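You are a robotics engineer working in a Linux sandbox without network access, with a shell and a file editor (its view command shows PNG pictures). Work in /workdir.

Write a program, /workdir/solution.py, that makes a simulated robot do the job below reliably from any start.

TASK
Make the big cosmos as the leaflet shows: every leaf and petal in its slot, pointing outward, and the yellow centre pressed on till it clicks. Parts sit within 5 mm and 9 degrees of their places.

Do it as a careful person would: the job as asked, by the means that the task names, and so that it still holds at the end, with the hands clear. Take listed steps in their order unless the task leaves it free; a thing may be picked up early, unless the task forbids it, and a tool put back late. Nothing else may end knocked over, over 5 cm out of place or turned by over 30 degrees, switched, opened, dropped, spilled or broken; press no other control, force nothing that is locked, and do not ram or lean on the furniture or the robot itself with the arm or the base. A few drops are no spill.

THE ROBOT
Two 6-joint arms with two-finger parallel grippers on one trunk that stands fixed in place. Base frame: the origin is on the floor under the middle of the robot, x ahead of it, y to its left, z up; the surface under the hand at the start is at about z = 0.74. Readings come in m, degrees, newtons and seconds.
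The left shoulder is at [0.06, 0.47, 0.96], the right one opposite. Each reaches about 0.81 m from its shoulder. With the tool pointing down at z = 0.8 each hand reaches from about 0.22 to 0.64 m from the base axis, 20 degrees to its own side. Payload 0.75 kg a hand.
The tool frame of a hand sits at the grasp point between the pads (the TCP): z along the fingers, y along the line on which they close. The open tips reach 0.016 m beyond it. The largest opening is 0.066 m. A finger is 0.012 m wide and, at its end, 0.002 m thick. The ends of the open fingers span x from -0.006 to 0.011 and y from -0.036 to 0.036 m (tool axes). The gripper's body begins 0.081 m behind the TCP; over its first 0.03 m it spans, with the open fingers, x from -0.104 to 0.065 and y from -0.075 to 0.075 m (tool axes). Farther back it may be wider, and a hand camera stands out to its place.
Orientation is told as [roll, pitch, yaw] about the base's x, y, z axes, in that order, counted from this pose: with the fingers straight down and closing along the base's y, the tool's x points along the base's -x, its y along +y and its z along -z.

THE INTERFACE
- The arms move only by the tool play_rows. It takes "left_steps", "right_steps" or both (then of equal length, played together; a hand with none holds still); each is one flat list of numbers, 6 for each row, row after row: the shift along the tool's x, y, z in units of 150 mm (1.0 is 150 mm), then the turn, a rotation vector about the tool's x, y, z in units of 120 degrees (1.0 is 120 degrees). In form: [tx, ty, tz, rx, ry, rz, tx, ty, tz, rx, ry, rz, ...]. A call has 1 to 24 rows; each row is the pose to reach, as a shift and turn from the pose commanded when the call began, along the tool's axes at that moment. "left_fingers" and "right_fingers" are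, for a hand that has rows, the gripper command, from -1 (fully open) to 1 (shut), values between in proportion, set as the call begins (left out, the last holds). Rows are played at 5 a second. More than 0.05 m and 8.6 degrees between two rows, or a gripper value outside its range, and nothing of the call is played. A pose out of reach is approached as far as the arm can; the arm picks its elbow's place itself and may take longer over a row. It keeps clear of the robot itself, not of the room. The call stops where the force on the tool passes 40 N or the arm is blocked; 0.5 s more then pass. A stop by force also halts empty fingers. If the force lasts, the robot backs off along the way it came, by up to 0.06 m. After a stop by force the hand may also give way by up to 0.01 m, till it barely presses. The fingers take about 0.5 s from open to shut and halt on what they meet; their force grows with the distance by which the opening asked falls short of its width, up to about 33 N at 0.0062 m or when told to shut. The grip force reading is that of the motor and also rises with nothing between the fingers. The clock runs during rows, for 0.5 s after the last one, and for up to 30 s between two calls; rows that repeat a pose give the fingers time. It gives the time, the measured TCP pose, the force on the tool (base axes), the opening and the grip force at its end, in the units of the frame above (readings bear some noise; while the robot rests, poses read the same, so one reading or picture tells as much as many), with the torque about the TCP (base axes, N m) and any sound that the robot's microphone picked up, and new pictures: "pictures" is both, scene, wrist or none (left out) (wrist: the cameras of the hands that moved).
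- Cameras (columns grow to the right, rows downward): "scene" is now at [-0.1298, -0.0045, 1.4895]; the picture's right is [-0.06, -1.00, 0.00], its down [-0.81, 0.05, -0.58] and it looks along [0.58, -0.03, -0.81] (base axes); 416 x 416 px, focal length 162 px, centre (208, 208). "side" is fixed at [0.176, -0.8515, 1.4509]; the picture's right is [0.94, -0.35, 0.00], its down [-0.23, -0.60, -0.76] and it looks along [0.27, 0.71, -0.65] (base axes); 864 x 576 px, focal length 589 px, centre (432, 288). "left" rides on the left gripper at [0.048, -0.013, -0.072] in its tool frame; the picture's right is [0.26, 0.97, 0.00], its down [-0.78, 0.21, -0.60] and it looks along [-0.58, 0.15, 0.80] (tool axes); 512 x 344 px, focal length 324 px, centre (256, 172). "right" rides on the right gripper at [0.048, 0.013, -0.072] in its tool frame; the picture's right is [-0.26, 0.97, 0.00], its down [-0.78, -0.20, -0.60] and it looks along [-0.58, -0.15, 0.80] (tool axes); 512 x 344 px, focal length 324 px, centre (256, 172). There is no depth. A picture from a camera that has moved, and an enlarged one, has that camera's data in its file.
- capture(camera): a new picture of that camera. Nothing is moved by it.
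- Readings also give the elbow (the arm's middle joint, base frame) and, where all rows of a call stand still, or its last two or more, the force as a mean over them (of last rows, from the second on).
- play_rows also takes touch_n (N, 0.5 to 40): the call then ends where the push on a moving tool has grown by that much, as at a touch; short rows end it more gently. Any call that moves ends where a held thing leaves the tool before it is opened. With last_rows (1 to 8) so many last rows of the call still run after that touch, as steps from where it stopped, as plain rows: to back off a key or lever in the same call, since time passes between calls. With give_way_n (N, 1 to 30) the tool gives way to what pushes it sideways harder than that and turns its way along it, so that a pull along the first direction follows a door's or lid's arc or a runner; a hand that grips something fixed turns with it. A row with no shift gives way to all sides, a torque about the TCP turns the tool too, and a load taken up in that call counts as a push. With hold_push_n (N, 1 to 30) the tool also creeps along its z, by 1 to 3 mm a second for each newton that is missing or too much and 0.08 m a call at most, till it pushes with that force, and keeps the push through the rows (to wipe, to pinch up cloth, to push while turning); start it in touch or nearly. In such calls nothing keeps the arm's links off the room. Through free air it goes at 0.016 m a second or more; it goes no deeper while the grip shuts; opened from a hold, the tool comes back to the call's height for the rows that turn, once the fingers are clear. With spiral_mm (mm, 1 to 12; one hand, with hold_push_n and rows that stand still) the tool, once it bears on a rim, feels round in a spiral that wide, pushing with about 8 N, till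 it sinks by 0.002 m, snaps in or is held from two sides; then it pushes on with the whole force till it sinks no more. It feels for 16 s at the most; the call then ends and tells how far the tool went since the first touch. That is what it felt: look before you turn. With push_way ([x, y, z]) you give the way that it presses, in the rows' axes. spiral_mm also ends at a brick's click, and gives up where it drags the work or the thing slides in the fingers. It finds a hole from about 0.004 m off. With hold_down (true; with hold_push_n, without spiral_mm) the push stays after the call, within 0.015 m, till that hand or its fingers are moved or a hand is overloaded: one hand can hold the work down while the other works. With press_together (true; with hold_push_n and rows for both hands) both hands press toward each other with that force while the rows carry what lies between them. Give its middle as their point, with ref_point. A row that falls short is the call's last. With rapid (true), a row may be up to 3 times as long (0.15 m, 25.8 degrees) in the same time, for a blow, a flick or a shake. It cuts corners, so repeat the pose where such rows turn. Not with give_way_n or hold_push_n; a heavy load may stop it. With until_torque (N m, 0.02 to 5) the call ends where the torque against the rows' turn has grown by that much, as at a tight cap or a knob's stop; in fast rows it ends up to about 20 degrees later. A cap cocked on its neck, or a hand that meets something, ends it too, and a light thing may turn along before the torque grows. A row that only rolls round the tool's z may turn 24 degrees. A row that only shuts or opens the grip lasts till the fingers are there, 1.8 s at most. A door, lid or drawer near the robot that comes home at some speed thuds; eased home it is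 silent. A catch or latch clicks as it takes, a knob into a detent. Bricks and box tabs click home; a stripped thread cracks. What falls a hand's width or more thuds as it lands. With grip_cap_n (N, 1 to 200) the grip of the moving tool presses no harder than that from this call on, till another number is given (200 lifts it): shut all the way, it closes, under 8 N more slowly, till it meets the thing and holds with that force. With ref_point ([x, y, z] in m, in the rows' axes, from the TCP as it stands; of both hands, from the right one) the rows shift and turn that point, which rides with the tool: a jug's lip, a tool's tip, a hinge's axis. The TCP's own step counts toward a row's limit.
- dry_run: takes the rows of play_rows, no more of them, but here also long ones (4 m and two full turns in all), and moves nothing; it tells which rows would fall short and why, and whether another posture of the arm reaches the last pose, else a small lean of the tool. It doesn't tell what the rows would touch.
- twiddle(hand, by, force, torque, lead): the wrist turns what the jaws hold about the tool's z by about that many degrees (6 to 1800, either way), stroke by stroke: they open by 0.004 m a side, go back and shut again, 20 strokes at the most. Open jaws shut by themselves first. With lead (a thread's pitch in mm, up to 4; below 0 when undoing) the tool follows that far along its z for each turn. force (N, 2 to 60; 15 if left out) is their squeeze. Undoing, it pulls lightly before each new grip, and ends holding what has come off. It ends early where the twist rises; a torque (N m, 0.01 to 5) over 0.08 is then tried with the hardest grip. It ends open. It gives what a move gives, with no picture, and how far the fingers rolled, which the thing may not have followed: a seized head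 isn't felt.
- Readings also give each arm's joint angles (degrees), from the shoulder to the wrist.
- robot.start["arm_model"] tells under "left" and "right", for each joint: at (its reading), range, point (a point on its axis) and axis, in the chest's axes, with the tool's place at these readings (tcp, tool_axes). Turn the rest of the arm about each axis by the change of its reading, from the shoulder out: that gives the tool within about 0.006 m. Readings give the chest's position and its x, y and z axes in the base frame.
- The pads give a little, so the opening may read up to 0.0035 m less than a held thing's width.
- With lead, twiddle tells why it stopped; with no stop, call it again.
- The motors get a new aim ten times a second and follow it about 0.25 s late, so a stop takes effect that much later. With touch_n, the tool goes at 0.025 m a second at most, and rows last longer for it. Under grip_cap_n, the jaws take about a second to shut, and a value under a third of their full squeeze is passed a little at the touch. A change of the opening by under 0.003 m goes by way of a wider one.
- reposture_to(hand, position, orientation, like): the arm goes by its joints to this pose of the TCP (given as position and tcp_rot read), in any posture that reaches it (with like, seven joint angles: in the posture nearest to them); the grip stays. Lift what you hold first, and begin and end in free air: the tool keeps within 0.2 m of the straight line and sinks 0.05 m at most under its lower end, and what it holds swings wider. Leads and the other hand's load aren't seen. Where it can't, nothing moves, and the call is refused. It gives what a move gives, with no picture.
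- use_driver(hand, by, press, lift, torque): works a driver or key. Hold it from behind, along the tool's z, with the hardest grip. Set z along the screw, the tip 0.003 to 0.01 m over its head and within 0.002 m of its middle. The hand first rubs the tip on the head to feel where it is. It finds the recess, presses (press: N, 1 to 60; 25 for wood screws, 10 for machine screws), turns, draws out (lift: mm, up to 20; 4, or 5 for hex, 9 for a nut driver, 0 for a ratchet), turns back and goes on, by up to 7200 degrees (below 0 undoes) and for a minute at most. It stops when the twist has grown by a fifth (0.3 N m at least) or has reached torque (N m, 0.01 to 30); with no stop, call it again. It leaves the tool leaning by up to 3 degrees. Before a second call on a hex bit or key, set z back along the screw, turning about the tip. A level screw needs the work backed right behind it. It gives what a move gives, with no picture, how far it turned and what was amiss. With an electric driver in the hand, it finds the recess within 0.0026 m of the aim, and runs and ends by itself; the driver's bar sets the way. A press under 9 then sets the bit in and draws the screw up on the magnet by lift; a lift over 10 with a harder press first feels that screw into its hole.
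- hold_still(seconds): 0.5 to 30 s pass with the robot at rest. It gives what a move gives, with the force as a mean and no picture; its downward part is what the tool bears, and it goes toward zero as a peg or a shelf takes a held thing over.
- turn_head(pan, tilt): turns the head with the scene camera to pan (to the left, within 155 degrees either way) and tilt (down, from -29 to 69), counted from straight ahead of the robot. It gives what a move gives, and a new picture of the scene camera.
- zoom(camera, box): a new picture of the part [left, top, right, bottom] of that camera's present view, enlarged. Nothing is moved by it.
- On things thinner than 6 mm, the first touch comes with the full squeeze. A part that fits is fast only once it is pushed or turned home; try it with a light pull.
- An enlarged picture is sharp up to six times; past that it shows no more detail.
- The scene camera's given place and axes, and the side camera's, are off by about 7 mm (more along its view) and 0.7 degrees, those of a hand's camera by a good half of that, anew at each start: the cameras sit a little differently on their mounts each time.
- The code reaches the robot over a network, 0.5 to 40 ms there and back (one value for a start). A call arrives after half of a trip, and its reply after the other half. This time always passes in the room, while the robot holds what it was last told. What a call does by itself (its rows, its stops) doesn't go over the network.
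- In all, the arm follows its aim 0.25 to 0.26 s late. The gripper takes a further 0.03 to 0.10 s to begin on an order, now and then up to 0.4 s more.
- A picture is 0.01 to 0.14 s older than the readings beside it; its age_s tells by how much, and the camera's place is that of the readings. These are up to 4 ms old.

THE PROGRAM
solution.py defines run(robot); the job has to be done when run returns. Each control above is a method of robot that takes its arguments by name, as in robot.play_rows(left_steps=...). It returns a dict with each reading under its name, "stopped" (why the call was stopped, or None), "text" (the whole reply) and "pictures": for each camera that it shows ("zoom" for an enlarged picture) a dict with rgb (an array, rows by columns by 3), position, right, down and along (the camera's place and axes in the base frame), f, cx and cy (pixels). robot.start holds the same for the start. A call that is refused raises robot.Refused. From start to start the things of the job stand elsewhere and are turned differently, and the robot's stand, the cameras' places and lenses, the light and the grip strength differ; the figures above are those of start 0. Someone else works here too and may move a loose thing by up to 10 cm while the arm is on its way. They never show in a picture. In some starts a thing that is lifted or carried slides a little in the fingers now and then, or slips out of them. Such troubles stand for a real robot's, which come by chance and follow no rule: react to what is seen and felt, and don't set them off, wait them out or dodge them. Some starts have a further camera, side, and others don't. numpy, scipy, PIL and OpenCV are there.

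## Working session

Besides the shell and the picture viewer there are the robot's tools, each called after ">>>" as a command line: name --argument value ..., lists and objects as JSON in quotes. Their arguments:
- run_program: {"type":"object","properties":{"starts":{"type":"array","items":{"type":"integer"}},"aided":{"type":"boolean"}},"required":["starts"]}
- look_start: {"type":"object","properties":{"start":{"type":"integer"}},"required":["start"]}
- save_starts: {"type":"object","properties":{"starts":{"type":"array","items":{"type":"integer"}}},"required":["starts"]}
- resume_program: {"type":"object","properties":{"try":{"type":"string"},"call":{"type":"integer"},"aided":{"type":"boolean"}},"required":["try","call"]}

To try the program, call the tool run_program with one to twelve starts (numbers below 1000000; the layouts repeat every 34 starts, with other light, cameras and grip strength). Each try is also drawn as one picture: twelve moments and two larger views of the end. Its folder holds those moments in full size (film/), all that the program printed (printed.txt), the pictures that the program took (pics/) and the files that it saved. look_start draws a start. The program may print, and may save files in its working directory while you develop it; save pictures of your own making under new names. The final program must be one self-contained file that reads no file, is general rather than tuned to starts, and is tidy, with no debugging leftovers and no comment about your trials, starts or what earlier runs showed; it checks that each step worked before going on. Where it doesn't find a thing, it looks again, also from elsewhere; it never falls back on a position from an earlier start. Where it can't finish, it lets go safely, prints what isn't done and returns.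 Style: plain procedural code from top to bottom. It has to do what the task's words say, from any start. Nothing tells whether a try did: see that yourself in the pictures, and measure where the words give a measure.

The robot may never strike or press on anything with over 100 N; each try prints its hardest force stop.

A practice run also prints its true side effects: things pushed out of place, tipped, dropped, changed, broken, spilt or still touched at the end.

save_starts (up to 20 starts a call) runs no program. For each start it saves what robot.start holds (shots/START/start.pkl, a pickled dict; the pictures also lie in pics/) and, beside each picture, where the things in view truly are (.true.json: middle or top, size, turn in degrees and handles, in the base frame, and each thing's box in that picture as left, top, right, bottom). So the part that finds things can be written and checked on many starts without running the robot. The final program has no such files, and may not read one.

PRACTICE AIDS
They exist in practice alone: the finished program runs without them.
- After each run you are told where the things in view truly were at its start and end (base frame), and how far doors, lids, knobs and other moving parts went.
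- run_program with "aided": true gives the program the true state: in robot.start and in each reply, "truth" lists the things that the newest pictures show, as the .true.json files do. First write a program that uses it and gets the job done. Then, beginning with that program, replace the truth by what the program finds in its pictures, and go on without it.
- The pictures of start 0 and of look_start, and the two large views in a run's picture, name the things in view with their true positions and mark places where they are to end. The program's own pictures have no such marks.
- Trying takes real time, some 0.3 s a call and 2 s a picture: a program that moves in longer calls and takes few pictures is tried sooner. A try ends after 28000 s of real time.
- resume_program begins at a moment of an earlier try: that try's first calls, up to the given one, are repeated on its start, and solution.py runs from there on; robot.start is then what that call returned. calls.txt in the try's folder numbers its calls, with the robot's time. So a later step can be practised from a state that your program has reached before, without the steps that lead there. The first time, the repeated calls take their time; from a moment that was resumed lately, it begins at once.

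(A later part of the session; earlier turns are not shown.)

```bash
cd /workdir; cat src/f_plan.py
```

```text
# ---------------------------------------------------------------- ways to hold a part

def grip_pose(lean, x, z, flipped=0):
    """The tool with its fingertips at (x, 0, z) of a part, leaning toward the part's x. Degrees and mm."""
    return (shift(np.asarray(x) * MM, 0, np.asarray(z) * MM) @ turn("y", np.asarray(lean) * DEG)
            @ turn("z", np.pi * np.asarray(flipped)) @ DOWN @ shift(*-PAD))


def grips_for(kind):
    """Tool poses in the part's frame, with the opening to come with and a cost for the less sure ones."""
    def add(poses, opening, cost):
        grips.extend(zip(poses, np.broadcast_to(opening, len(poses)), np.broadcast_to(cost, len(poses))))

    grips = []
    if kind == "centre":
        about, lean = grid(SPINS, (25, 12, 0, -12, -24, -35, -43, -52))
        add(turn("z", about) @ grip_pose(lean, -4 * np.sin(lean * DEG), 4), 0.056, abs(lean) / 150)
    else:
        lean, flipped = grid((0, -7, -14, -24, -34, -48, -62, -78, -95, *range(-115, -250, -18)), (0, 1))
        x = np.interp(lean, (-250, -180, -90, -60, -35, -12, 0), (-3, 0, 3.5, 1, -1.5, -2.5, -5.5))
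        z = np.interp(lean, (-250, -180, -90, -35, -12, 0), (10, 16, 18, 20, 20, 18))
        add(grip_pose(lean, x, z, flipped), np.where(lean > -10, 0.036, 0.026),
            np.interp(lean, (-48, -34, -14, -7, 0), (0.1, 0, 0, 0.2, 0.5)) + 0.1 * flipped)
        # a part that lies on its side is taken across its tab, or by the blade's upper rim
        lean, flipped = grid((-120, -90, -60, 60, 90, 120), (0, 1))
        add(turn("z", np.pi / 2) @ grip_pose(lean, -np.sign(lean), 9, flipped), 0.02, 0.5)
        x, y, z = RIMS[kind][RIMS[kind][:, 1].argmax()]
        lean, flipped, side = grid((-25, 0, 25), (0, 1), (1, -1))
        add(shift(x, 0, z - 2 * MM) @ turn("y", -np.arctan(BLADES[kind][0])) @ turn("x", side * np.pi / 2)
            @ grip_pose(lean, 0, y / MM - 17, flipped), 0.032, 0.3)
    if kind == "leaf":
        add(grip_pose((5, 12, 20), 33, 37, 1), 0.056, 0)
    poses, opening, cost = (np.array(column) for column in zip(*grips))
    return Record(poses=poses, opening=opening, cost=cost)


SPINS = np.arange(0, 360, 30) * DEG
GRIPS = {kind: grips_for(kind) for kind in SLOTS}
LEAF_LOOK = 0.034  # a held leaf hides its slot unless it is this far out


def fit_to_insert(kind, G):
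    """Whether a part can be put into its slot with the tool at G in the part's frame."""
    x, y, z = np.moveaxis((G @ shift(*PAD))[..., :3, 3], -1, 0) / MM
    lean = np.arctan2(-G[..., 0, 2], -G[..., 2, 2]) / DEG
    if kind == "centre":
        return (G[..., 2, 2] < -np.cos(30 * DEG)) & (z > -1) & (z < 10)
    if kind == "leaf":
        return (G[..., 1, 1] < -0.97) & (lean > -8) & (lean < 30) & (x > 22)
    return (G[..., 1, 1] > 0.97) & (lean > -43) & (lean < -3) & (z > DEPTH / MM + 1.5) & (z < 27) & (abs(x + 2) < 6)


# ---------------------------------------------------------------- what the arms can take

def ground_of(job, stand=None, filled=None, without=None):
    """Heights of all on the table, fine and widened, and of the flower. The stand counts only if its pose is given."""
    fine = piled(job.fixed, [piece for part in job.parts if part is not without
                             for piece in pieces_at(part.kind, part.pose)])
    flower = 0 * fine
    if stand is not None:
        flower = piled(flower, stand_pieces(raised(stand, 0.008), job.filled if filled is None else filled))
        fine = np.maximum(piled(fine, [carry(stand, BASE)]), widened(flower, 2))
    return Record(fine=fine, wide=widened(fine, 3), flower=flower)


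def clearance(heights, points):
    return (points[..., 2] - at_cells(heights, points)).min(-1)


def strain(arm, ground, T, opening=0.026, reach=0.595, slack=0):
    """How hard each of these tool poses is to take, from 0 up; infinite where it can't be, even with that slack."""
    shape, T = T.shape[:-2], T.reshape(-1, 4, 4)
    opening = np.broadcast_to(opening, shape).reshape(-1, 1, 1)
    length = norm(wrist_of(arm, T))
    cost = np.full(len(T), np.inf)
    ok = np.flatnonzero((length < reach + slack * 0.008) & (length > 0.17) & (T[:, 2, 2] < -0.3))
    play_room = np.zeros(len(T))
    play_room[ok] = joint_room(arm, T[ok]) + slack * 2 * DEG
    ok = np.flatnonzero(play_room > 0)
    for ok in np.array_split(ok, len(ok) // 5000 + 1):
        tips = mirrored(FINGERTIP) + np.repeat([[0, 0.5, 0], [0, -0.5, 0]], len(FINGERTIP), 0) * opening[ok]
        tips = carry(T[ok], tips)
        room = np.minimum(clearance(ground.fine, tips) + 8 * MM, clearance(ground.wide, carry(T[ok], HAND)) - 3 * MM)
        effort = (0.4 * np.clip(1 - room / 0.012, 0, 1) + 0.15 * (1 + T[ok, 2, 2]) + 5 * (0.28 - length[ok]).clip(0)
                  + 0.3 * np.clip(1 - np.minimum((reach - length[ok]) / 0.045, play_room[ok] / 0.16), 0, 1) ** 2)
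        cost[ok] = np.where((room > -slack * 3 * MM) & (tips[..., 2] > TABLE - 2 * MM).all(-1), effort, np.inf)
    return cost.reshape(shape)


def insert_strain(arm, ground, kind, seats, grips, slack=0):
    """The strain for each seat and each grip."""
    cost = np.max([strain(arm, ground, seats[..., None, :, :] @ shift(out, 0, 0.012) @ grips, reach=0.584, slack=slack)
                   for out in ((0, LEAF_LOOK) if kind == "leaf" else (0,))], 0)
    free = clearance(ground.fine, carry(seats, BODY[kind])) > (3 - 2 * slack) * MM
    return np.where(fit_to_insert(kind, grips) & free[..., None], cost, np.inf)


def slot_costs(job, kind, stands):
    """For each arm, each place of the stand, each empty slot and each grip, the strain of putting a part in."""
    usable, ground = fit_to_insert(kind, GRIPS[kind].poses), ground_of(job)
    seats = stands[..., None, :, :] @ SEATS[kind][~job.filled[kind]]
    costs = np.full((2, *seats.shape[:-2], len(usable)), np.inf, "f4")
    costs[..., usable] = [insert_strain(arm, ground, kind, seats, GRIPS[kind].poses[usable]) for arm in job.arms]
    if kind == "centre":  # it may be turned at will
        return np.tile(costs.reshape(*costs.shape[:-1], len(SPINS), -1).min(-2), len(SPINS))
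    return costs


def viewing_pose(job, arm, point, like, distance):
    """A tool pose, turned much like the given one, from which the hand's camera sees the point between the fingers."""
    about, lean, aside = grid(np.arange(0, 360, 15), (-35, -20, -5, 10, 25), (15, 0, -20))
    poses, rays = turn("z", about * DEG) @ turn("y", lean * DEG) @ DOWN, PAD - arm.mount[:3, 3]
    rays = (poses[:, :3, :3] @ (rays + np.outer(aside, [MM, 0, 0]))[..., None])[..., 0]
    rays /= norm(rays)[:, None]
    poses[:, :3, 3] = point - distance * rays - poses[:, :3, :3] @ arm.mount[:3, 3]
    ground = ground_of(job, job.stand)
    sight = clearance(ground.wide, point - rays[:, None] * np.linspace(0.07, distance, 15)[:, None])
    costs = (strain(arm, ground, raised(poses, -0.015), 0.066) + 1.5 * rays[:, 2] + 2 * (sight < 0)
             + 0.2 * norm(joints_for(arm, poses)[:, 3:] - joints_for(arm, like)[3:]) + abs(aside) / 200)
    if np.isfinite(costs.min()):
        return poses[costs.argmin()]
    if distance > 0.5:
        raise Trouble("there is no place to look from")
    return viewing_pose(job, arm, point, like, distance + 0.05)


# ---------------------------------------------------------------- places to set a part down

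def free_spots(job, kind, ground):
    """Poses in which a part can lie safely on the table or a rack, clear of all else."""
    x, y, yaw = grid(np.arange(0.3, 0.66, 0.025), np.arange(-0.5, 0.5, 0.025),
                     np.arange(0, 360, 360 if kind == "centre" else 30) * DEG)
    poses = shift(x, y) @ turn("z", yaw)
    level = np.select([ndimage.binary_erosion(job.cells == label, iterations=4) for label in (BARE, RACK)],
                      [TABLE, TABLE + RACK_H], np.nan)
    level[ndimage.binary_dilation(job.cells == VOID, iterations=10)] = np.nan
    span = 0.0 if kind == "centre" else norm(RIMS[kind][-1])
    near, far = (at_cells(level, (poses @ shift(along))[:, :3, 3]) for along in (0, span))
    ok = np.isfinite(near + far) & (far == near if kind == "leaf" else far >= near)
    tilt = LYING[kind] - np.arcsin((far - near)[ok] / (span or 1))
    poses = shift(0, 0, near[ok] + HALF_X * np.sin(tilt)) @ poses[ok] @ turn("y", tilt)
    loose = np.where(ground.wide > widened(job.fixed, 3) + MM, ground.wide, 0)
    points = carry(poses, BODY[kind])
    return poses[(clearance(ground.fine, points) > -5 * MM) & (clearance(loose, points) > 0.2)]


def releases_for(kind):
    """Poses to let a part go in, in the frame of the spot where it is to lie, and how unsure each is.

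    From the first few it lies or tips back over its blade's end. From the others it drops and rolls, to lie the right
    way up or, where over is set, in the pose on_back.
    """
    def resting(poses, height):
        return inv(lying) @ on_ground(kind, nudged(poses, middle_of(kind, lying) - middle_of(kind, poses)), height)

    lying, back = turn("y", LYING[kind]), turn("y", np.pi if kind == "centre" else FALLEN[kind][2] * DEG)
    if kind == "centre":
        poses, risk = turn("z", SPINS[:2 * GENTLE:2]), np.zeros(GENTLE)
    else:
        tip = shift(*RIMS[kind][-1])
        poses = tip @ turn("y", np.array([0, 20, 35, 52, 68]) * DEG) @ inv(tip)
        risk = np.array([0, 0.2, 0.45, 0.7, 1]) * (1 + 0.7 * (kind == "leaf"))
    roll, tilt, height = grid(np.arange(-90, 91, 15), np.arange(-80, 81, 20), (0, 0.02, 0.04))
    rolled = [resting(nudged(rest, np.c_[np.zeros((len(roll), 3)), roll, tilt, 0 * roll] * DEG), height)
              for rest in (lying, back)]
    rolling = np.hypot(roll / 25, tilt / 50) + height / 0.03
    return Record(poses=np.concatenate([poses, *rolled]), risk=np.r_[risk, 1.5 + rolling, 0.5 + rolling],
                  over=np.repeat([0, 1], [GENTLE + len(roll), len(roll)]), on_back=resting(back, 0))


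def release_risks(kind, G):
    """The risk of each release with the tool at G in the part's frame; infinite if the table is in the hand's way."""
    tools = turn("y", LYING[kind]) @ RELEASES[kind].poses @ G
    return np.where((tools[:, 2, 2] < -0.33) & (carry(tools, HAND)[..., 2].min(1) > 0), RELEASES[kind].risk, np.inf)


GENTLE = 5
RELEASES = {kind: releases_for(kind) for kind in SLOTS}
LEAST_RISKS = {kind: np.array([(release_risks(kind, G) + 2.5 * RELEASES[kind].over).min() for G in GRIPS[kind].poses])
               for kind in SLOTS}


def route_for(job, kind):
    """What it takes to get a part into the stand: for each arm and grip, and lying either way up on each free spot.

    It counts on the stand being at its goal. Setting a part down costs 1.
    """
    stand, grips = job.stand if job.goal is None else job.goal, GRIPS[kind]
    ground, later = ground_of(job, job.stand), ground_of(job, stand, with_crown(job))
    spots = free_spots(job, kind, later)
    spots = spots[~in_the_way(ndimage.minimum_filter(swept(job, stand), 7), carry(spots, BODY[kind]))]
    direct = slot_costs(job, kind, stand).min(1)
    if kind != phase_of(job):
        direct = np.minimum(direct, np.where(fit_to_insert(kind, grips.poses), 1.2, np.inf))
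    lies = np.stack([spots, spots @ RELEASES[kind].on_back])
    take = np.array([strain(arm, later, lies[:, :, None] @ grips.poses, grips.opening) for arm in job.arms])
    put = np.array([np.min([strain(arm, ground, spots[:, None] @ (release @ grips.poses)) + risk
                            for release, risk in zip(RELEASES[kind].poses[:GENTLE], RELEASES[kind].risk)], 0)
                    for arm in job.arms])
    put = np.minimum(put, put.min(2, keepdims=True) + np.maximum(LEAST_RISKS[kind], 2) + 0.5)
    onward, on_rack = direct, spots[:, 2, 3] > TABLE + RACK_H / 2
    for _ in range(4):
        values = (take + (onward + grips.cost)[:, None, None]).min((0, 3)) + 0.25 * on_rack
        aside = 1 + (put + values[0, :, None]).min(1, initial=np.inf)
        onward = np.minimum(direct, aside)
    return Record(direct=direct, aside=aside, spots=spots, lies=lies, values=values)


def choose_spot(job, arm):
    """Where to let go of the held part so that it is easiest to go on with: that pose, how it will lie, the risk."""
    route, ground, G = route_for(job, arm.kind), ground_of(job, job.stand), inv(arm.held)
    room = at_cells(ndimage.distance_transform_edt(job.cells <= RACK) * CELL, middle_of(arm.kind, route.spots))
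    tight, flower, releases = np.clip(1 - room / 0.13, 0, 1), widened(ground.flower, 2), RELEASES[arm.kind]
    risks, values, least, choice = release_risks(arm.kind, G), np.minimum(route.values, [[9], [12]]), np.inf, None
    for way in risks.argsort():
        over = releases.over[way]
        if risks[way] + values[over].min(initial=np.inf) < least:
            poses = route.spots @ releases.poses[way]
            costs = strain(arm, ground, poses @ G) + values[over] + risks[way] + min(risks[way], 2) * tight
            costs[clearance(flower, carry(poses, BODY[arm.kind])) < 0] = np.inf
            if costs.min() < least:
                least, choice = costs.min(), (poses[costs.argmin()], route.lies[over, costs.argmin()], risks[way])
    if choice is None:
        raise Trouble("there is no room to set the part down")
    return choice


def choose_seat(job, arm):
    """The slot for the held part: of those within easy reach the hardest, and none over a part still to be taken."""
    kind, index = arm.kind, np.flatnonzero(~job.filled[arm.kind])
    spins = turn("z", np.arange(0, 360, 15 if kind == "centre" else 360) * DEG)
    seats = (job.stand @ SEATS[kind][index])[:, None] @ spins
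    costs = insert_strain(arm, ground_of(job), kind, seats, inv(arm.held)[None], slack=1)[..., 0]
    if kind != "centre":
        ways = np.isfinite(slot_costs(job, kind, job.stand)).sum((0, 2))
        costs += (0.08 * ways + 0.12 * job.misses[kind][index])[:, None]
        for part in job.parts:
            costs += 0.5 * (norm((seats @ shift(0.06))[..., :2, 3] - part.pose[:2, 3]) < 0.12)
    if not np.isfinite(costs).any():
        return None
    slot, spin = np.unravel_index(costs.argmin(), costs.shape)
    return index[slot], spins[spin]


# ---------------------------------------------------------------- which part next, and how

def in_rack(part):
    """Whether a part stands in a slot, where a grip that is askew would jam it."""
    return part.kind != "centre" and part.pose[2, 2] > np.cos(10 * DEG)


def pick_options(job, part, ground):
    """Tool poses in the part's frame for each grip, square to it or askew, and each arm's cost for them."""
    grips = GRIPS[part.kind]
    if part.kind == "centre":
        yaw = roll = np.zeros(1)
    elif in_rack(part):
        yaw, roll = grid((0, -4, 4, -8, 8), (0,))
    else:
        yaw, roll = grid((0, -12, 12, -25, 25, -38, 38), (0, -10, 10, -20, 20, -30, 30))
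    square = part.pose @ grips.poses
    about = shift(*(square @ shift(*PAD))[:, :3, 3].T) @ turn("z", heading(square))
    poses = about @ (turn("z", yaw * DEG) @ turn("x", roll * DEG))[:, None] @ inv(about) @ square
    opening = np.minimum(grips.opening + 0.3 * MM * (abs(yaw) + abs(roll))[:, None], 0.066)
    askew = (abs(yaw) + 1.3 * abs(roll))[:, None]
    cost = grips.cost * (1 + askew / 15) + askew / 100 + (askew / (4 if in_rack(part) else 40)) ** 2
    cost[(grips.opening > 0.05) & ((askew > 8) | (abs(part.pose[2, 1]) > np.sin(12 * DEG)))] = np.inf
    if clearance(ground.flower, carry(part.pose, BODY[part.kind])) < 0:  # lifting it would pull out what is above
        cost += np.inf
    costs = np.array([strain(arm, ground, poses, opening) + cost for arm in job.arms])
    return inv(part.pose) @ poses, opening, costs + failures(job, part)[:, None]


def choose_pick(job, parts, onward):
    """The best way to take one of these parts, where onward(kind) tells what each arm and grip costs thereafter."""
    picks = []
    for part in parts:
        poses, opening, costs = pick_options(job, part, ground_of(job, job.stand, without=part))
        costs = costs + onward(part.kind)[:, None] + 1 - part.score
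        side, askew, grip = np.unravel_index(costs.argmin(), costs.shape)
        picks.append(Record(part=part, arm=job.arms[side], grip=grip, pose=poses[askew, grip],
                            opening=opening[askew, grip], cost=costs.min()))
    return min((pick for pick in picks if np.isfinite(pick.cost)), key=lambda pick: pick.cost, default=None)


def one_within_grasp(job, kind):
    """Whether a part of this kind could be taken if the stand and the other parts were not there."""
    ground = Record(fine=job.fixed, wide=widened(job.fixed, 3), flower=0 * job.fixed)
    return any(np.isfinite(pick_options(job, part, ground)[2].min()) for part in sure_parts(job, kind))


def failures(job, part):
    """A cost for each arm and grip that is like one which has already failed on this part."""
    poses = GRIPS[part.kind].poses
    costs = np.zeros((2, len(poses)))
    for pick in job.failed:
        if same_part(pick.part, part):
            costs += 0.3
            costs[int(pick.arm.side < 0)] += 0.5 * (norm((poses - poses[pick.grip])[:, :3, :3]).max(1) < 20 * DEG)
    return costs


def phase_of(job):
    return next((kind for kind in SLOTS if not job.filled[kind].all()), None)


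def with_crown(job):
    """The slots that will be filled while the present kind of part is being taken."""
    return {kind: filled | (kind == "large" == phase_of(job)) for kind, filled in job.filled.items()}


def hemmed_in(job, part, stand):
    """Whether a part can't be taken with ease once the stand is there and has its large petals."""
    if phase_of(job) == "leaf" or norm(part.pose[:2, 3] - stand[:2, 3]) > 0.3:
        return False
    now, later = (pick_options(job, part, ground)[2].min() for ground in
                  (ground_of(job, without=part), ground_of(job, stand, with_crown(job), part)))
    return later > max(now + 0.3, 0.8)


# ---------------------------------------------------------------- where the stand is best worked on

def stand_points(filled):
    return np.vstack([rings((82, -123), count=24)] + [carry(SEATS[kind][filled[kind]], BODY[kind][8::2]).reshape(-1, 3)
                                                      for kind in ("leaf", "large")]) - [0, 0, 3 * MM]


def crowding(job, places):
    """How far the stand's base at these places comes too near to a rack, the table's edge or anything fixed."""
    return np.maximum(BASE_R + 0.025 - CELL * at_cells(ndimage.distance_transform_edt(job.cells == BARE), places), 0)


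def slide_path(job, goals):
    """The stand's poses along a way to each of these goals, which bends where it has to."""
    along, bends = np.linspace(0, 1, 17)[1:, None], np.array([0, 0.4, -0.4, 0.9, -0.9, 1.5, -1.5])
    way = (goals - job.stand)[..., None, None, :2, 3]
    ways = way * along + way[..., ::-1] * [1, -1] * bends[:, None, None] * along * (1 - along)
    best = ((crowding(job, job.stand[:2, 3] + ways) ** 2).sum(-1) + 2e-4 * abs(bends)).argmin(-1)
    way = np.take_along_axis(ways, best[..., None, None, None], -3)[..., 0, :, :]
    yaw = (heading(goals) - heading(job.stand) + np.pi) % (2 * np.pi) - np.pi
    return shift(way[..., 0], way[..., 1]) @ job.stand @ turn("z", yaw[..., None] * along[:, 0])


def swept(job, goal):
    """For each cell, how high a thing may be there if the stand is to slide to the goal and have both leaves."""
    ceiling, path = np.full_like(job.fixed, 9), slide_path(job, goal)[:0 if goal is job.stand else None]
    for seat, filled in zip(SEATS["leaf"], job.filled["leaf"]):
        ceiling[piled(0 * job.fixed, carry((path if filled else goal[None]) @ seat, BODY["leaf"])) > 0] = TABLE + 0.04
    ceiling[piled(0 * job.fixed, carry(path, rings((84, 0)))) > 0] = 0
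    return ceiling


def in_the_way(ceiling, points):
    return (points[..., 2] > at_cells(ceiling, points)).any(-1)


def stand_grips(job, goal):
    """The best arm and tool pose, in the stand's frame, for sliding it by its boss to the goal."""
    about, lean = grid(np.arange(0, 360, 10), (30, 15, 0, -12, -25, -35, -45, -55))
    grips = turn("z", about * DEG) @ grip_pose(lean, -4 * np.sin(lean * DEG), 5)
    alone = piled(np.zeros_like(job.fixed), seated_pieces(job.stand, job.filled))
    fits = clearance(alone, carry(job.stand @ grips, np.vstack([HAND, mirrored(FINGERTIP + [0, 0.013, 0])]))) > 0
    poses = np.concatenate([job.stand[None], slide_path(job, goal)])[:, None] @ grips
    ground = ground_of(job)
    costs = np.array([np.where(fits & (abs(np.diff(joints_for(arm, poses), axis=0)) < 1).all((0, 2)),
                               strain(arm, ground, poses).max(0), np.inf) for arm in job.arms])
    side, grip = np.unravel_index(costs.argmin(), costs.shape)
    return (job.arms[side], grips[grip]) if np.isfinite(costs.min()) else None


def grip_costs(job, part):
    """For each arm and grip, about what it takes to have the part held so, if need be by way of the table."""
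    costs = pick_options(job, part, ground_of(job, without=part))[2].min(1)
    best = costs.min(1, keepdims=True)
    return np.minimum(np.minimum(costs, 3), np.minimum(best + 1.2, best[::-1] + 1.8)).astype("f4")


def phase_cost(job, kind, goals):
    """For each place of the stand, about how many extra moves the parts of this kind would take.

    The next part counts in full, the others less, since the stand can be moved again for them.
    """
    slots, rows, total = slot_costs(job, kind, goals), np.arange(len(goals)), 0
    grips = [grip_costs(job, part)[:, None, None] for part in sure_parts(job, kind)] or [0]
    pairs = np.stack([(slots + costs).min((0, 3)) for costs in grips], 1)
    for most in [6] + [0.9] * (min(pairs.shape[1:]) - 1):
        part, slot = np.unravel_index(pairs.reshape(-1, len(grips) * pairs.shape[2]).argmin(1), pairs.shape[1:])
        total += np.minimum(pairs[rows, part, slot], most)
        pairs[rows, part] = pairs[rows, :, slot] = np.inf
    return total


def goal_costs(job, goals, stuck):
    """For each place of the stand, about how many extra moves the rest of the job would take from there."""
    now = phase_of(job)
    points = carry(slide_path(job, goals), stand_points(job.filled))
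    leaves = carry(goals, np.vstack(carry(SEATS["leaf"], BODY["leaf"][8::2])))
    brink = at_cells(ndimage.distance_transform_edt(job.cells != VOID) * CELL, goals[:, :3, 3])
    costs = 1.5 * np.clip(1 - brink / 0.17, 0, 1)
    for dead_end in job.dead_ends:
        away = (goals - dead_end)[:, :2]
        costs += 4 * np.clip(1 - norm(away[..., 3]) / 0.1 - norm(away[..., 0]) / 2, 0, 1)
    for part, is_stuck in zip(job.parts, stuck):
        shape = widened(piled(0 * job.fixed, pieces_at(part.kind, part.pose)), 1)
        blocks = (clearance(shape, points) < 0).mean(1) * (norm(goals - job.stand).sum(-1) > 0)
        blocks += (clearance(shape, leaves) < 0.008) * (now == "leaf")
        distance = norm(goals[:, :2, 3] - part.pose[:2, 3])
        if is_stuck:
            costs += 3 * (blocks > 0) + 12 * blocks
            costs += (6 if part.kind == now else 2) * np.clip((0.24 - distance) / 0.1, 0, 1)
        else:
            costs += (blocks > 0) | (distance < (0.11 if now == "leaf" or part.kind == "large" else 0.18))
    kinds = [kind for kind in SLOTS if not job.filled[kind].all()]
    return costs + sum(weight * phase_cost(job, kind, goals) for kind, weight in zip(kinds, (1, 0.15)))


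def choose_goal(job, must_move):
    """Where to slide the stand for the parts now due; None if it may as well stay."""
    def room_for(goals):
        return clearance(np.where(job.cells == VOID, TABLE + 0.01, job.fixed - 5 * MM),
                         carry(slide_path(job, goals)[:, 2:], stand_points(job.filled))).min(1)

    stuck = [np.isinf(pick_options(job, part, ground_of(job, job.stand, without=part))[2].min()) for part in job.parts]
    goals, costs = job.stand[None], goal_costs(job, job.stand[None], stuck) + 9 * must_move
    around = nudged(job.stand, [-0.09, 0, 0])
    for count, spread in ((5000, spread_of((170, 150, 0), (0, 0, 180))), (400, spread_of((20, 20, 0), (0, 0, 25)))):
        tries = nudged(around, RANDOM.uniform(-spread, spread, (count, 6)))
        tries = tries[in_batches(room_for, tries, 300) > 0]
        way = (tries - job.stand)[:, :2]
        effort = 0.7 + 2 * norm(way[..., 3]) + 0.1 * norm(way[..., 0]) + 25 * crowding(job, tries[:, :2, 3])
        goals = np.concatenate([goals, tries])
        costs = np.r_[costs, effort + in_batches(lambda some: goal_costs(job, some, stuck), tries, 300)]
        best = next(k for k in costs.argsort() if k == 0 or stand_grips(job, goals[k]))
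        if best == 0:
            return None
        around = goals[best]
    return around


# ---------------------------------------------------------------- the next step

MOST_IN_VAIN = 7  # so many picks that bring no part into its slot make the stand's place a dead end


def next_pick(job):
    """The part to take next: first those in the way, then those that are due. None if the stand is to be moved."""
    def onward(kind):
        if (kind, job.goal is None) not in known:
            route = route_for(job, kind)
            due = kind == now and job.goal is None
            known[kind, job.goal is None] = np.minimum(route.direct, route.aside) if due else route.aside
        return known[kind, job.goal is None]

    known, now, pick = {}, phase_of(job), None
    if job.goal is None:
        if job.in_vain < MOST_IN_VAIN:
            due = sure_parts(job, now)
            next_to = [part for part in job.parts if any(norm(place_of(part) - place_of(p)) < 0.055 for p in due)]
            pick = choose_pick(job, due, onward) or choose_pick(job, next_to, onward)
        if pick is None:
            job.dead_ends, job.in_vain = job.dead_ends + [job.stand], 0
        if pick is None or job.may_slide and (pick.cost > 1 or not job.filled[now].any()):
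            job.goal, job.may_slide = choose_goal(job, pick is None), False
        if pick is None and job.goal is None:
            raise Trouble(f"no {now} part can be taken as things stand")
    stand = job.stand if job.goal is None else job.goal
    ceiling = swept(job, stand)
    first = choose_pick(job, [part for part in job.parts if in_the_way(ceiling, carry(part.pose, BODY[part.kind]))
                              or hemmed_in(job, part, stand)], onward)
    if first or job.goal is not None:
        return first
    job.in_vain += 1
    return pick
```

```bash
cd /workdir; cat src/d_motion.py; cat dev/trace.py dev/lim.py dev/dbg.py; cat tools/hd.py; cat dev/off.py
```

```text
# ---------------------------------------------------------------- moving the arms

REACH, LOWEST_LIFT = 0.597, 68 * DEG
SAFE_HEIGHT = 0.94
SAG = np.array([0, -0.8, 0.8, 0, -1.2, 0]) * DEG  # how far the aim lies from a joint that only bears its load
DRAG = np.array([0.17, 0.68, 0.47, 0.17, 0.22, 0.25]) * DEG  # how much farther to keep it moving against friction


def told(arm):
    roll, pitch, yaw = np.array(arm.reply[arm.name + "_tcp_rot"]) * DEG
    return shift(*arm.reply[arm.name + "_position"]) @ turn("z", yaw) @ turn("y", pitch) @ turn("x", roll) @ DOWN


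def twisted(arm, T, sign=1):
    """The pose T turned about the TCP by what the wrist's joints are off, or back."""
    out = tool_for(arm, joints_for(arm, T) + sign * arm.twist)
    out[..., :3, 3] = T[..., :3, 3]
    return out


def reading(arm):
    return twisted(arm, told(arm))


def opening_of(arm):
    return arm.reply[arm.name + "_opening"]


def make_arm(robot, name):
    """An arm, with its camera's place mended by how the fingers show in its picture."""
    side, picture = 1 if name == "left" else -1, robot.start["pictures"][name]
    arm = Record(robot=robot, name=name, side=side, shoulder=np.array([0.06, 0.47 * side, 0.96]), reply=robot.start,
                 sag=SAG, twist=np.zeros(6), tuned=False, offset=np.zeros(3), tint=tint_of(picture["rgb"]),
                 kind=None, held=None, met=0.0, stand=None, parked=False, heard="")
    arm.aim = shift(*told(arm)[:3, 3]) @ DOWN
    view = make_view(picture, arm.tint)
    arm.lens = Record(f=view.f, centre=view.centre, size=np.array(view.light.shape[::-1]))
    given = view.T = inv(told(arm)) @ view.T
    view.rgb = np.clip(view.rgb.mean(2), 35, 110)[..., None].repeat(3, 2)
    fits = [fit_edges([view], lambda eye: finger_edges(opening_of(arm)), shift(*place), spread_of(5, 0.3),
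                      (7, 5, 3, 1.5, 1, 0.6, 0.6)) for place in box(*[(-6, 0, 6)] * 3)]
    arm.mount = inv(max(fits, key=lambda fit: fit[1])[0]) @ given
    return arm


def line(A, B, stride, degrees=6):
    step = gap(A, B)
    count = int(max(norm(step[:3]) / stride, norm(step[3:]) / (degrees * DEG))) + 1
    return list(nudged(A, np.outer(np.arange(1, count + 1) / count, step)))


def find_aim(arm):
    """After the robot has changed the motors' aim by itself, take it to be where the tool rests."""
    arm.aim = tool_for(arm, joints_for(arm, told(arm)) + arm.sag * (not arm.reply["stopped"]))


def play(arm, aims, opening=None, **touch):
    """Aim the motors at these poses in turn. Any stop is trouble, unless a touch is asked for."""
    fingers = {} if opening is None else {arm.name + "_fingers": float(np.clip(1 - opening / 0.033, -1, 1))}
    arm.parked = False
    while aims:
        aims = [row for A, B in zip([arm.aim, *aims], aims) for row in line(A, B, 0.049, 8.5)]
        rows = [gap(np.eye(4), inv(arm.aim) @ T) / np.repeat([0.15, 120 * DEG], 3) for T in aims[:24]]
        arm.reply = arm.robot.play_rows(**{arm.name + "_steps": np.ravel(rows).tolist()}, **fingers, **touch)
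        arm.aim, aims = aims[len(rows) - 1], aims[24:]
        arm.heard += "".join(text for text in arm.reply["text"].splitlines() if text.startswith("heard"))
        if arm.reply["stopped"] or "out of reach" in arm.reply["text"]:
            find_aim(arm)
        if arm.reply["stopped"] and not touch:
            raise Trouble(f"the {arm.name} arm was stopped: {arm.reply['stopped']}")


def grip(arm, opening):
    play(arm, [arm.aim] * 2, opening)
    return opening_of(arm)


def drive(arm, path, gain=0.0, opening=None, **touch):
    """Take the joints through these angles against sag and friction, and learn that share of what they miss."""
    start = joints_for(arm, told(arm))
    moving = (abs(path - start) > 0.07 * DEG).any(0)
    path = np.where(moving, path, start)
    steps = np.diff([start, *path], axis=0)
    if abs(steps).max() > 1 or abs(path[-1, [3, 5]]).max() > 173 * DEG:
        raise Trouble(f"the {arm.name} wrist can't turn that far")
    play(arm, list(tool_for(arm, path + arm.sag + DRAG * np.sign(steps))), opening, **touch)
    if gain and not arm.reply["stopped"] and "out of reach" not in arm.reply["text"]:
        sag = arm.sag + gain * (path[-1] - joints_for(arm, told(arm)))
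        arm.sag = np.clip(sag, SAG - DEG, SAG + DEG)
        arm.aim = tool_for(arm, joints_for(arm, arm.aim) + arm.sag - sag)  # the rest is no sag but a drifted aim


def within_reach(arm, T):
    """What the motors must read for the pose T, leaned about the fingertips as far as the arm's reach asks for."""
    T = twisted(arm, T, -1)
    for _ in range(5):
        wrist = wrist_of(arm, T)
        axis = np.cross(T[:3, 2], wrist / norm(wrist))
        bend = max(np.arctan2(norm(wrist[:2]), wrist[2]) - BEND - LOWEST_LIFT, 0)
        excess = np.clip(norm(wrist) - min(REACH, (UPPER + FORE) * np.cos(bend)), 0, 0.012)
        T = nudged(T @ shift(*PAD), np.r_[0, 0, 0, axis * excess / 0.217 / max(axis @ axis, 0.1)]) @ shift(*-PAD)
    return T


def glide(arm, T, gain=0.0, stride=0.02, opening=None, **touch):
    """Go straight to T. Gives how far off the fingertips are."""
    drive(arm, joints_for(arm, np.array(line(told(arm), within_reach(arm, T), stride))), gain, opening, **touch)
    return norm((reading(arm) - T)[:3] @ np.r_[PAD, 1])


def relax(arm):
    """Stop pressing, without moving."""
    drive(arm, joints_for(arm, told(arm))[None])


def sink_onto(arm, point, target, beyond):
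    """Take a point of the tool through a target just under it, and that far beyond.

    The large joints move only in jerks, so the wrist takes aim first and then the shoulder alone moves.
    """
    for _ in range(6):
        q = joints_for(arm, told(arm))
        places = carry(twisted(arm, tool_for(arm, q + 1e-4 * np.eye(6)[[1, 3, 4]])), point[None])[:, 0]
        here = carry(twisted(arm, tool_for(arm, q)), point[None])[0]
        slopes = (places - here).T / 1e-4
        shoulder, roll, bend = np.clip(np.linalg.solve(slopes, target - here), -4 * DEG, 4 * DEG)
        if norm(slopes[:, 1:] @ [roll, bend]) < 0.6 * MM:
            break
        drive(arm, q + [[0, 0, 0, roll, bend, -roll * np.cos(q[4])]], 0.5)
    step = np.eye(6)[1] * (shoulder - beyond / slopes[2, 0])
    drive(arm, joints_for(arm, told(arm)) + np.outer([0.5, 1], step))


def unflip(arm):
    """Bring a wrist that has flipped over back to its usual posture, high above the table."""
    play(arm, [raised(arm.aim, max(1.1 - arm.aim[2, 3], 0))])
    waist = float(joints_for(arm, told(arm))[0])
    place = arm.shoulder + [0.35 * np.cos(waist), 0.35 * np.sin(waist), 0.14]
    arm.reply = arm.robot.reposture_to(hand=arm.name, position=place.tolist(), orientation=[0, 0, waist / DEG],
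                                       like=[-arm.side * waist / DEG, 10, 0, 70, 0, 100, 0])
    find_aim(arm)


def travel(arm, T, height=SAFE_HEIGHT, opening=None):
    """Go up, across with the hand and its load above that height, and gently down to T."""
    if arm.reply[arm.name + "_joint angles"][5] < 2:
        unflip(arm)
    ends = np.stack([told(arm), within_reach(arm, T)])
    wrists, q = wrist_of(arm, ends), joints_for(arm, ends)
    share = np.linspace(0, 1, 120)[:, None]
    waist, radius, z = (np.c_[q[:, 0], norm(wrists[:, :2]), wrists[:, 2]].T @ np.c_[1 - share, share].T)
    last = (1 - share) * q[0, 3:] + share * q[1, 3:]

    def poses(waist, radius, z, last):
        radius = np.minimum(radius, np.sqrt(max(REACH, *norm(wrists)) ** 2 - z ** 2))
        return tool_at(arm, np.c_[radius * np.cos(waist), radius * np.sin(waist), z], last)

    points = np.vstack([HAND, box((3,), (-36, 36), (17,))] + ([carry(arm.held, BODY[arm.kind])] if arm.kind else []))
    lowest = carry(poses(waist, radius, z, last), points)[..., 2].min(1)
    high = poses(waist, radius, z + np.maximum(height - lowest, 0), last)
    rows = [ends[0]]
    for leg, stride in ((high[:1], 0.042), (high, 0.042), (ends[1:], 0.024)):
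        for pose, following in zip(leg, [*leg[1:], None]):
            step = None if following is None else gap(rows[-1], following)
            if step is None or norm(step[:3]) > 0.04 or norm(step[3:]) > 7.8 * DEG:
                rows += line(rows[-1], pose, stride, 8) if norm(gap(rows[-1], pose)) > 1e-4 else []
    last_row = rows.pop()
    rows += [nudged(last_row, 0.2 * gap(last_row, rows[-1])), last_row] if rows else [last_row]
    drive(arm, joints_for(arm, np.array(rows)), 0.7, opening)
    if norm((told(arm) - ends[1])[:3, 3]) > 0.04:
        raise Trouble(f"the {arm.name} arm did not get where it was sent")


def look(arm, point=None, half=None):
    """A view from the hand's camera, enlarged to show that far (half) round a point if one is given."""
    if point is None:
        picture = arm.robot.capture(camera=arm.name)["pictures"][arm.name]
    else:
        camera, size = Record(T=reading(arm) @ arm.mount, **vars(arm.lens)), arm.lens.size / 2
        reach = size * np.clip(half * camera.f / norm(point - camera.T[:3, 3]) / size[1], 1 / 6, 1)
        middle = np.clip(project(camera, point), reach, 2 * size - reach)
        frame = np.r_[middle - reach, middle + reach].tolist()
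        picture = arm.robot.zoom(camera=arm.name, box=frame)["pictures"]["zoom"]
    view = make_view(picture, arm.tint)
    view.tool = reading(arm)
    view.T = view.tool @ arm.mount
    fingers = [carry(view.tool, (FINGER + [0, opening_of(arm) / 2, 0]) * [1, side, 1]) for side in (1, -1)]
    return hide(view, fingers, int(view.f / 130))


def park(arm):
    if not arm.parked:
        travel(arm, shift(*arm.shoulder) @ turn("z", 40 * DEG * arm.side) @ shift(0.3, 0, 0.03) @ DOWN)
        arm.parked = True


# ---- development tracing (not part of the final program)
import traceback
_T0 = time.time(); _OUT = open("dev.txt", "w"); _JOB = []; _LAST = []
def say(*a, end="\n"): print(*a, file=_OUT, end=end, flush=True)
def _simt(): return max(a.reply["time_s"] for a in _JOB[0].arms) if _JOB else 0
def snap(tag, view, sets):
    LOG.append(dict(tag=tag, jpg=cv2.imencode(".jpg", np.clip(view.rgb[..., ::-1], 0, 255).astype("u1"), [1, 88])[1],
                    px=[project(view, P).astype("f2") for P in sets], T=view.T, f=view.f, centre=view.centre, tool=view.tool,
                    raw=getattr(view, "name", None), clear=np.packbits(view.clear > .5)))
    LOG[-1]["clear"] = None
    return f"#{len(LOG) - 1}"
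def _wrap(name, after=None, before=None):
    f = globals()[name]
    def g(*a, **k):
        c = before(*a, **k) if before else None
        r = f(*a, **k)
        if after: after(r, c, *a, **k)
        return r
    globals()[name] = g
_MET = {}; _FITS = []
_wrap("look", lambda r, c, *a: _LAST.append(r) or _LAST.__delitem__(slice(0, -2)))
_wrap("fit_part", lambda r, c, *a, **k: _MET.update(part=r[1], P=r[0], kind=a[1]) or _FITS.append(r) or _FITS.__delitem__(slice(0, -4)))
_SFITS = []
_wrap("fit_stand", lambda r, c, *a, **k: _SFITS.append(r) or _MET.update(stand=max(f[1] for f in _SFITS), S=max(_SFITS, key=lambda f: f[1])[0]))
_wrap("track_stand", lambda r, c, *a, **k: _MET.update(track=r[1]))
_wrap("find_parts", lambda r, c, *a, **k: _MET.update(found=[round(s, 2) for _, s in r]))
def _head(text):
    say(f"\n[{time.time() - _T0:.0f}s/{_simt():.0f}] {text}", end=" ")
def _stock(r, c, job, view):
    _JOB[:] = [job]
    _head("SURVEY " + snap("survey", view, [carry(job.stand, stand_edges(job.filled, (inv(job.stand) @ view.T)[:3, 3])[0])] + [outline(view, p.kind, p.pose) for p in job.parts]))
    say("stand", (job.stand[:2, 3] / MM).round(), round(heading(job.stand) / DEG), " ".join(f"{p.kind[:2]}{p.score:.2f}" for p in job.parts), end="")
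    for k in RIMS:
        if job.lost[k].any(): say(" !! LOST", k, job.lost[k], end="")
    LOG[-1]["job"] = pickle.dumps({k: v for k, v in vars(job).items() if k not in ("robot", "arms", "failed", "fixed", "backdrop")})
_wrap("take_stock", _stock)
def _g(G): return f"{np.degrees(np.arctan2(-G[0, 2], -G[2, 2])):.0f}{'f' if G[1, 1] < 0 else ''}{(G @ shift(*PAD))[:3, 3] / MM}"
_wrap("take", before=lambda job, p: _head(f"TAKE {p.arm.name} {p.part.kind} {(p.part.pose[:2, 3] / MM).round()} up{(p.part.pose[2, :3] * 100).astype(int)} grip{p.grip} {_g(GRIPS[p.part.kind].poses[p.grip])} askew{norm(gap(p.pose, GRIPS[p.part.kind].poses[p.grip])[3:]) / DEG:.0f} cost{p.cost:.2f} w{norm(wrist_of(p.arm, p.part.pose @ p.pose)):.3f}"))
_wrap("see_part", lambda r, c, job, arm, view, part: say("see", snap("see", _LAST[-1], [outline(_LAST[-1], part.kind, r)]), _MET["found"], show(gap(nudged(part.pose, arm.offset) @ HEAD, r @ HEAD)).round(), end=" "))
_wrap("follow_part", lambda r, c, arm, first, kind, T, *a: say("fol", snap("follow", _LAST[-1], [outline(_LAST[-1], kind, r)]), round(_MET["part"], 2), show(gap(T @ HEAD, r @ HEAD)).round(), end=" "))
_close = close_in
def close_in(arm, T):
    try: _close(arm, T)
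    finally: say("at", show(gap(reading(arm) @ shift(*PAD), T @ shift(*PAD)))[:3], end=" ")
_wrap("grip", lambda r, c, arm, o: o == 0 and say(f"shut{r / MM:.1f}", end=" "))
_wrap("see_held", lambda r, c, arm, views, loosely=False, with_tab=True: say("held", snap("held", views[0], [outline(views[0], arm.kind, views[0].tool @ arm.held)]), round(r, 2), _g(inv(arm.held)) if loosely else "", "d", show(gap(c, arm.held))[[0, 1, 2, 4]], LOG[-1].update(prior=c, held=arm.held, kind=arm.kind, opening=opening_of(arm), tint=arm.tint) or "", end=" "), lambda arm, *a, **k: arm.held)
def _stand(r, c, job, arm, views, loosely=False):
    for v in views: n = snap("stand", v, [carry(_MET["S"], stand_edges(job.filled, (inv(_MET["S"]) @ v.T)[:3, 3])[0])] + ([outline(v, arm.kind, v.tool @ arm.held)] if arm.kind else []))
    say("stand", n, round(r, 2), show(gap(c, arm.stand))[[0, 1, 2, 5]], f"tw{arm.twist[3:] / DEG}" if loosely else "", end=" ")
_wrap("see_stand", _stand, lambda job, arm, *a, **k: _SFITS.clear() or stand_for(job, arm))
_wrap("choose_spot", lambda r, c, job, arm: say(f"risk{r[2]:.1f}", end=" "))
_wrap("unflip", before=lambda arm: say("UNFLIP", arm.reply[arm.name + "_joint angles"], end=" "))
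_wrap("set_down", lambda r, c, job, arm: say((job.parts[-1].pose[:3, 3] / MM).round(), round(heading(job.parts[-1].pose) / DEG), end=""), lambda job, arm: _head("SET DOWN"))
_wrap("slide_stand", before=lambda job: _head(f"SLIDE to {(job.goal[:2, 3] / MM).round()} {heading(job.goal) / DEG:.0f}"))
_wrap("insert", before=lambda job, arm, i, spin: _head(f"INSERT {arm.kind} {i} w{norm(wrist_of(arm, job.stand @ SEATS[arm.kind][i] @ spin @ inv(arm.held))):.3f}"))
def _push(arm, slot, n): _MET["slot"] = slot; say("\n    PUSH from", tab_at(arm, slot) / MM, _truth(arm, slot), end=" ")
def _truth(arm, slot, kind=None):
    if "truth" not in arm.reply: return ""
    tr = arm.robot.capture(camera="scene")["truth"]; S = [true_pose(t) for t in tr if t["name"] == "flower stand"]
    P = [inv(S[0] @ slot) @ true_pose(t) for t in tr if S and KIND.get(t["name"]) == (kind or arm.kind)]
    return "T" + str(show(gap(np.eye(4), min(P, key=lambda T: norm(T[:3, 3]))))) if P else ""
_wrap("push_in", lambda r, c, arm, slot, n: say("=>", r, tab_at(arm, slot) / MM, _truth(arm, slot), end=" "), _push)
_wrap("sink_onto", lambda r, c, arm, *a: say("sunk", tab_at(arm, _MET["slot"]) / MM, f"{(arm.reply['time_s'] - c) / .7 - 1.3:.0f}x", end=" "), lambda arm, *a: arm.reply["time_s"])
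_wrap("stands_proud", lambda r, c, job, arm, kind, i: say("SEAT", snap("seat", _LAST[-1], [outline(_LAST[-1], kind, _FITS[0][0])] + [outline(_LAST[-1], kind, max(_FITS, key=lambda t: t[1])[0])]), [round(f[1], 2) for f in _FITS], f"proud {r / MM:.1f}", _truth(arm, SEATS[kind][i], kind), end=""))
_wrap("press_on", lambda r, c, job, arm, slot: say("PRESS =>", r, tab_at(arm, slot) / MM, end=" "), lambda job, arm, slot: _MET.update(slot=slot))
_wrap("search", before=lambda job, kind: _head("SEARCH " + kind))
_wrap("glance", lambda r, c, job, kind, p: say("\n   glance", (p / MM).round(), snap("glance", _LAST[-1], [outline(_LAST[-1], kind, nudged(q.pose, job.arms[int(p[1] < 0)].offset)) for q in r]), [round(float(q.score), 2) for q in r], end=""))
def _played(r, c, arm, aims, *a, **k):
    t = [l for l in arm.reply["text"].split("\n") if not l.startswith(("time_s", "left_", "right_", "chest", "head")) and "allow a turn" not in l and "stops so far" not in l and "is played at" not in l]
    qa, qr = joints_for(arm, aims[-1]), joints_for(arm, told(arm))
    if t or abs(qa - qr - SAG).max() > 3 * DEG: say("\n      [[", t, "aim", qa / DEG, "lag", (qa - qr) / DEG, "sag", arm.sag / DEG, "]]", end=" ")
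_wrap("play", _played)
def _trouble(self, *a):
    Exception.__init__(self, *a)
    say("\n  !!", *a, _MET.get("found"), {k: round(v, 2) for k, v in _MET.items() if k in ("part", "stand", "track")}, snap("trouble", _LAST[-1], []) if _LAST else "", end="")
Trouble.__init__ = _trouble
_run = run
_step = step
LIMIT = dict(steps=999, secs=4000)
RESUME = {}
class _Counted:
    n = 0
    def __init__(self, robot): self.r = robot
    def __getattr__(self, name):
        f = getattr(self.r, name)
        if name in ("start", "Refused"): return f
        def g(**k):
            _Counted.n += 1
            return f(**k)
        return g
_STATES = {}
def _dump(job):
    import copy
    j = copy.copy(job); j.robot = None; j.fixed = None; j.backdrop = np.nan; j.arms = [copy.copy(a) for a in job.arms]
    j.cells = job.cells.astype("u1")
    j.failed = [Record(**{**vars(p), "arm": j.arms[int(p.arm.side < 0)]}) for p in job.failed]
    for a in j.arms: a.robot = None; a.reply = {k: v for k, v in a.reply.items() if k not in ("pictures", "arm_model")}
    import zlib
    _STATES[_Counted.n] = zlib.compress(pickle.dumps(j))
def step(job):
    LIMIT["steps"] -= 1
    if LIMIT["steps"] < 0 or time.time() - _T0 > LIMIT["secs"] or phase_of(job) == LIMIT.get("phase"): raise SystemError("limit")
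    _dump(job); say(f"  @{_Counted.n}", end="")
    _step(job)
def run(robot):
    robot = _Counted(robot)
    try:
        if RESUME:
            import zlib, base64
            key = min(RESUME, key=lambda k: abs(k[0] - robot.start["time_s"]) + 100 * norm(np.array(k[1]) - robot.start["left_position"]))
            _Counted.n = key[2]
            job = pickle.loads(zlib.decompress(base64.b64decode(RESUME[key]))); job.robot = robot; job.cells = job.cells.astype(int); job.fixed = heights_of(job.cells); job.backdrop = np.nan; job.hints = []; job.lost = {}
            for a in job.arms: a.robot = robot
            _JOB[:] = [job]; _head(f"RESUMED {key[2]}")
            work(job)
        else: _run(robot)
    except SystemError: pass
    except BaseException: say(traceback.format_exc()); raise
    finally: _head("END"); save(); pickle.dump(_STATES, open("states.pkl", "wb"))
LIMIT.update(secs=5500)


import pickle, time
np.set_printoptions(precision=1, suppress=True, linewidth=170)
LOG = []
KIND = {"large petal": "large", "small petal": "small", "crepe leaf": "leaf"}
def show(step): return np.r_[step[:3] / MM, step[3:] / DEG].round(1)
def true_pose(t):
    if t["name"] == "flower stand": return shift(t["centre"][0], t["centre"][1], TABLE + STAND_H) @ turn("z", t["yaw"] * DEG)
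    return shift(*t["centre"]) @ turn("z", t["yaw"] * DEG) @ turn("y", t["tilt"] * DEG) @ shift(-(t["size"][0] / 2 - HALF_X), 0, -t["size"][2] / 2)
def save(name="log.pkl"): pickle.dump(LOG, open(name, "wb"))
def paint(view, sets, k=1.5):
    im = cv2.resize(np.clip(view.rgb[..., ::-1], 0, 255).astype("u1"), None, fx=k, fy=k, interpolation=cv2.INTER_CUBIC)
    for P, c in zip(sets, [(255, 0, 0), (0, 255, 255), (0, 0, 255), (0, 255, 0), (255, 255, 0)] * 19):
        for u in np.clip(project(view, P) * k, -9999, 9999): cv2.circle(im, (int(u[0]), int(u[1])), 1, c, -1)
    return im
def outline(view, kind, T): return carry(T, part_edges(kind, (inv(T) @ view.T)[:3, 3])[0])
import sys; sys.path.insert(0,'/workdir/tools')
from ed import *
A,B,C,D,E,F,G,H=[f'src/{n}.py' for n in 'a_geom b_model c_vision d_motion e_world f_plan g_act h_run'.split()]
import glob,sys,json
sys.path.insert(0,'/workdir/tools')
from mont import mont
for f in sorted(glob.glob('/workdir/src/*.py'))+['/workdir/dev/dbg.py']: exec(compile(open(f).read(),f,'exec'))
def load(path): return pickle.load(open(path,'rb'))
MOS=(0,1,2,5,6,7,9,11,13,15,16,18)
def mosaic(s):
    p=load(f'/workdir/runs/013_start{s}/log.pkl')[0]['picture']
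    class R:
        k=0
        def zoom(self,**kw): self.k+=1; return {'pictures':{'zoom':{**p,'rgb':p['rgb'][:,416*self.k-416:416*self.k]}}}
    return scene_view(Record(robot=R(),boxes=[0]*4))
def truth(s):
    t=json.load(open(f'/workdir/shots/{s}/pics/000_scene.true.json')); return t['things'] if isinstance(t,dict) else t
def fake_job():
    arms=[Record(name=n,side=s,shoulder=np.array([.06,.47*s,.96]),kind=None,offset=np.zeros(3)) for n,s in (('left',1),('right',-1))]
    return Record(arms=arms,filled={k:np.zeros(len(v),bool) for k,v in SLOTS.items()},stand=None,parts=[],hints=[],lost={},failed=[],backdrop=np.nan,cells=None,tumbled=False,goal=None)
def map_image(job,k=2):
    H=piled(job.fixed,[carry(job.stand,BASE)]+stand_pieces(job.stand,job.filled)+[q for p in job.parts for q in pieces_at(p.kind,p.pose)])
    im=cv2.applyColorMap(np.clip(((H-TABLE)/.16)**.6*255,0,255).astype('u1'),cv2.COLORMAP_TURBO); im[job.cells==VOID]=0
    return cv2.resize(im[::-1,::-1],None,fx=k,fy=k,interpolation=cv2.INTER_NEAREST)[25*k:-25*k,50*k:-50*k].copy()
def log_of(run): return pickle.load(open(sorted(glob.glob(f'/workdir/runs/{run}*/log.pkl'))[0],'rb'))
def rebuilt(L,i,opening=None):
    e=L[i]; rgb=cv2.imdecode(e['jpg'],1)[...,::-1]
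    tint=e.get('tint') if e['tool'] is not None else tint_of(rgb[:,624:1248])
    if tint is None:
        mount=inv(e['tool'])@e['T']; same=[h['tint'] for h in L if 'tint' in h and h['tool'] is not None and norm((inv(h['tool'])@h['T']-mount)[:3,3])<1e-4]
        tint=same[0] if same else tint_of(rgb)
    T=e['T']; v=make_view(dict(rgb=rgb,right=T[:3,0],down=T[:3,1],along=T[:3,2],position=T[:3,3],f=e['f'],cx=e['centre'][0],cy=e['centre'][1]),tint)
    v.rgb=rgb.astype('f4'); v.tool=e['tool']
    if v.tool is None: return v
    o=opening or e.get('opening',.066)
    return hide(v,[carry(v.tool,(FINGER+[0,o/2,0])*[1,s,1]) for s in (1,-1)],int(v.f/130))
def pose_from(e,kind,k=0):
    rim=RIMS[kind]; P=segments([(a,b,3) for half in (rim,rim*[1,-1,1]) for a,b in zip(half,half[1:])])[0]
    u=e['px'][k].astype('f8')[-len(P):]; K=np.array([[e['f'],0,e['centre'][0]],[0,e['f'],e['centre'][1]],[0,0,1.]])
    ok,r,t=cv2.solvePnP(P,u,K,None,flags=cv2.SOLVEPNP_SQPNP); r,t=cv2.solvePnPRefineLM(P,u,K,None,r,t)
    T=np.eye(4); T[:3,:3]=cv2.Rodrigues(r)[0]; T[:3,3]=t[:,0]; return e['T']@T
def job_at(run,i):
    job=Record(**pickle.loads(log_of(run)[i]['job'])); job.arms=fake_job().arms; job.failed=[]; job.fixed=heights_of(job.cells); return job
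```

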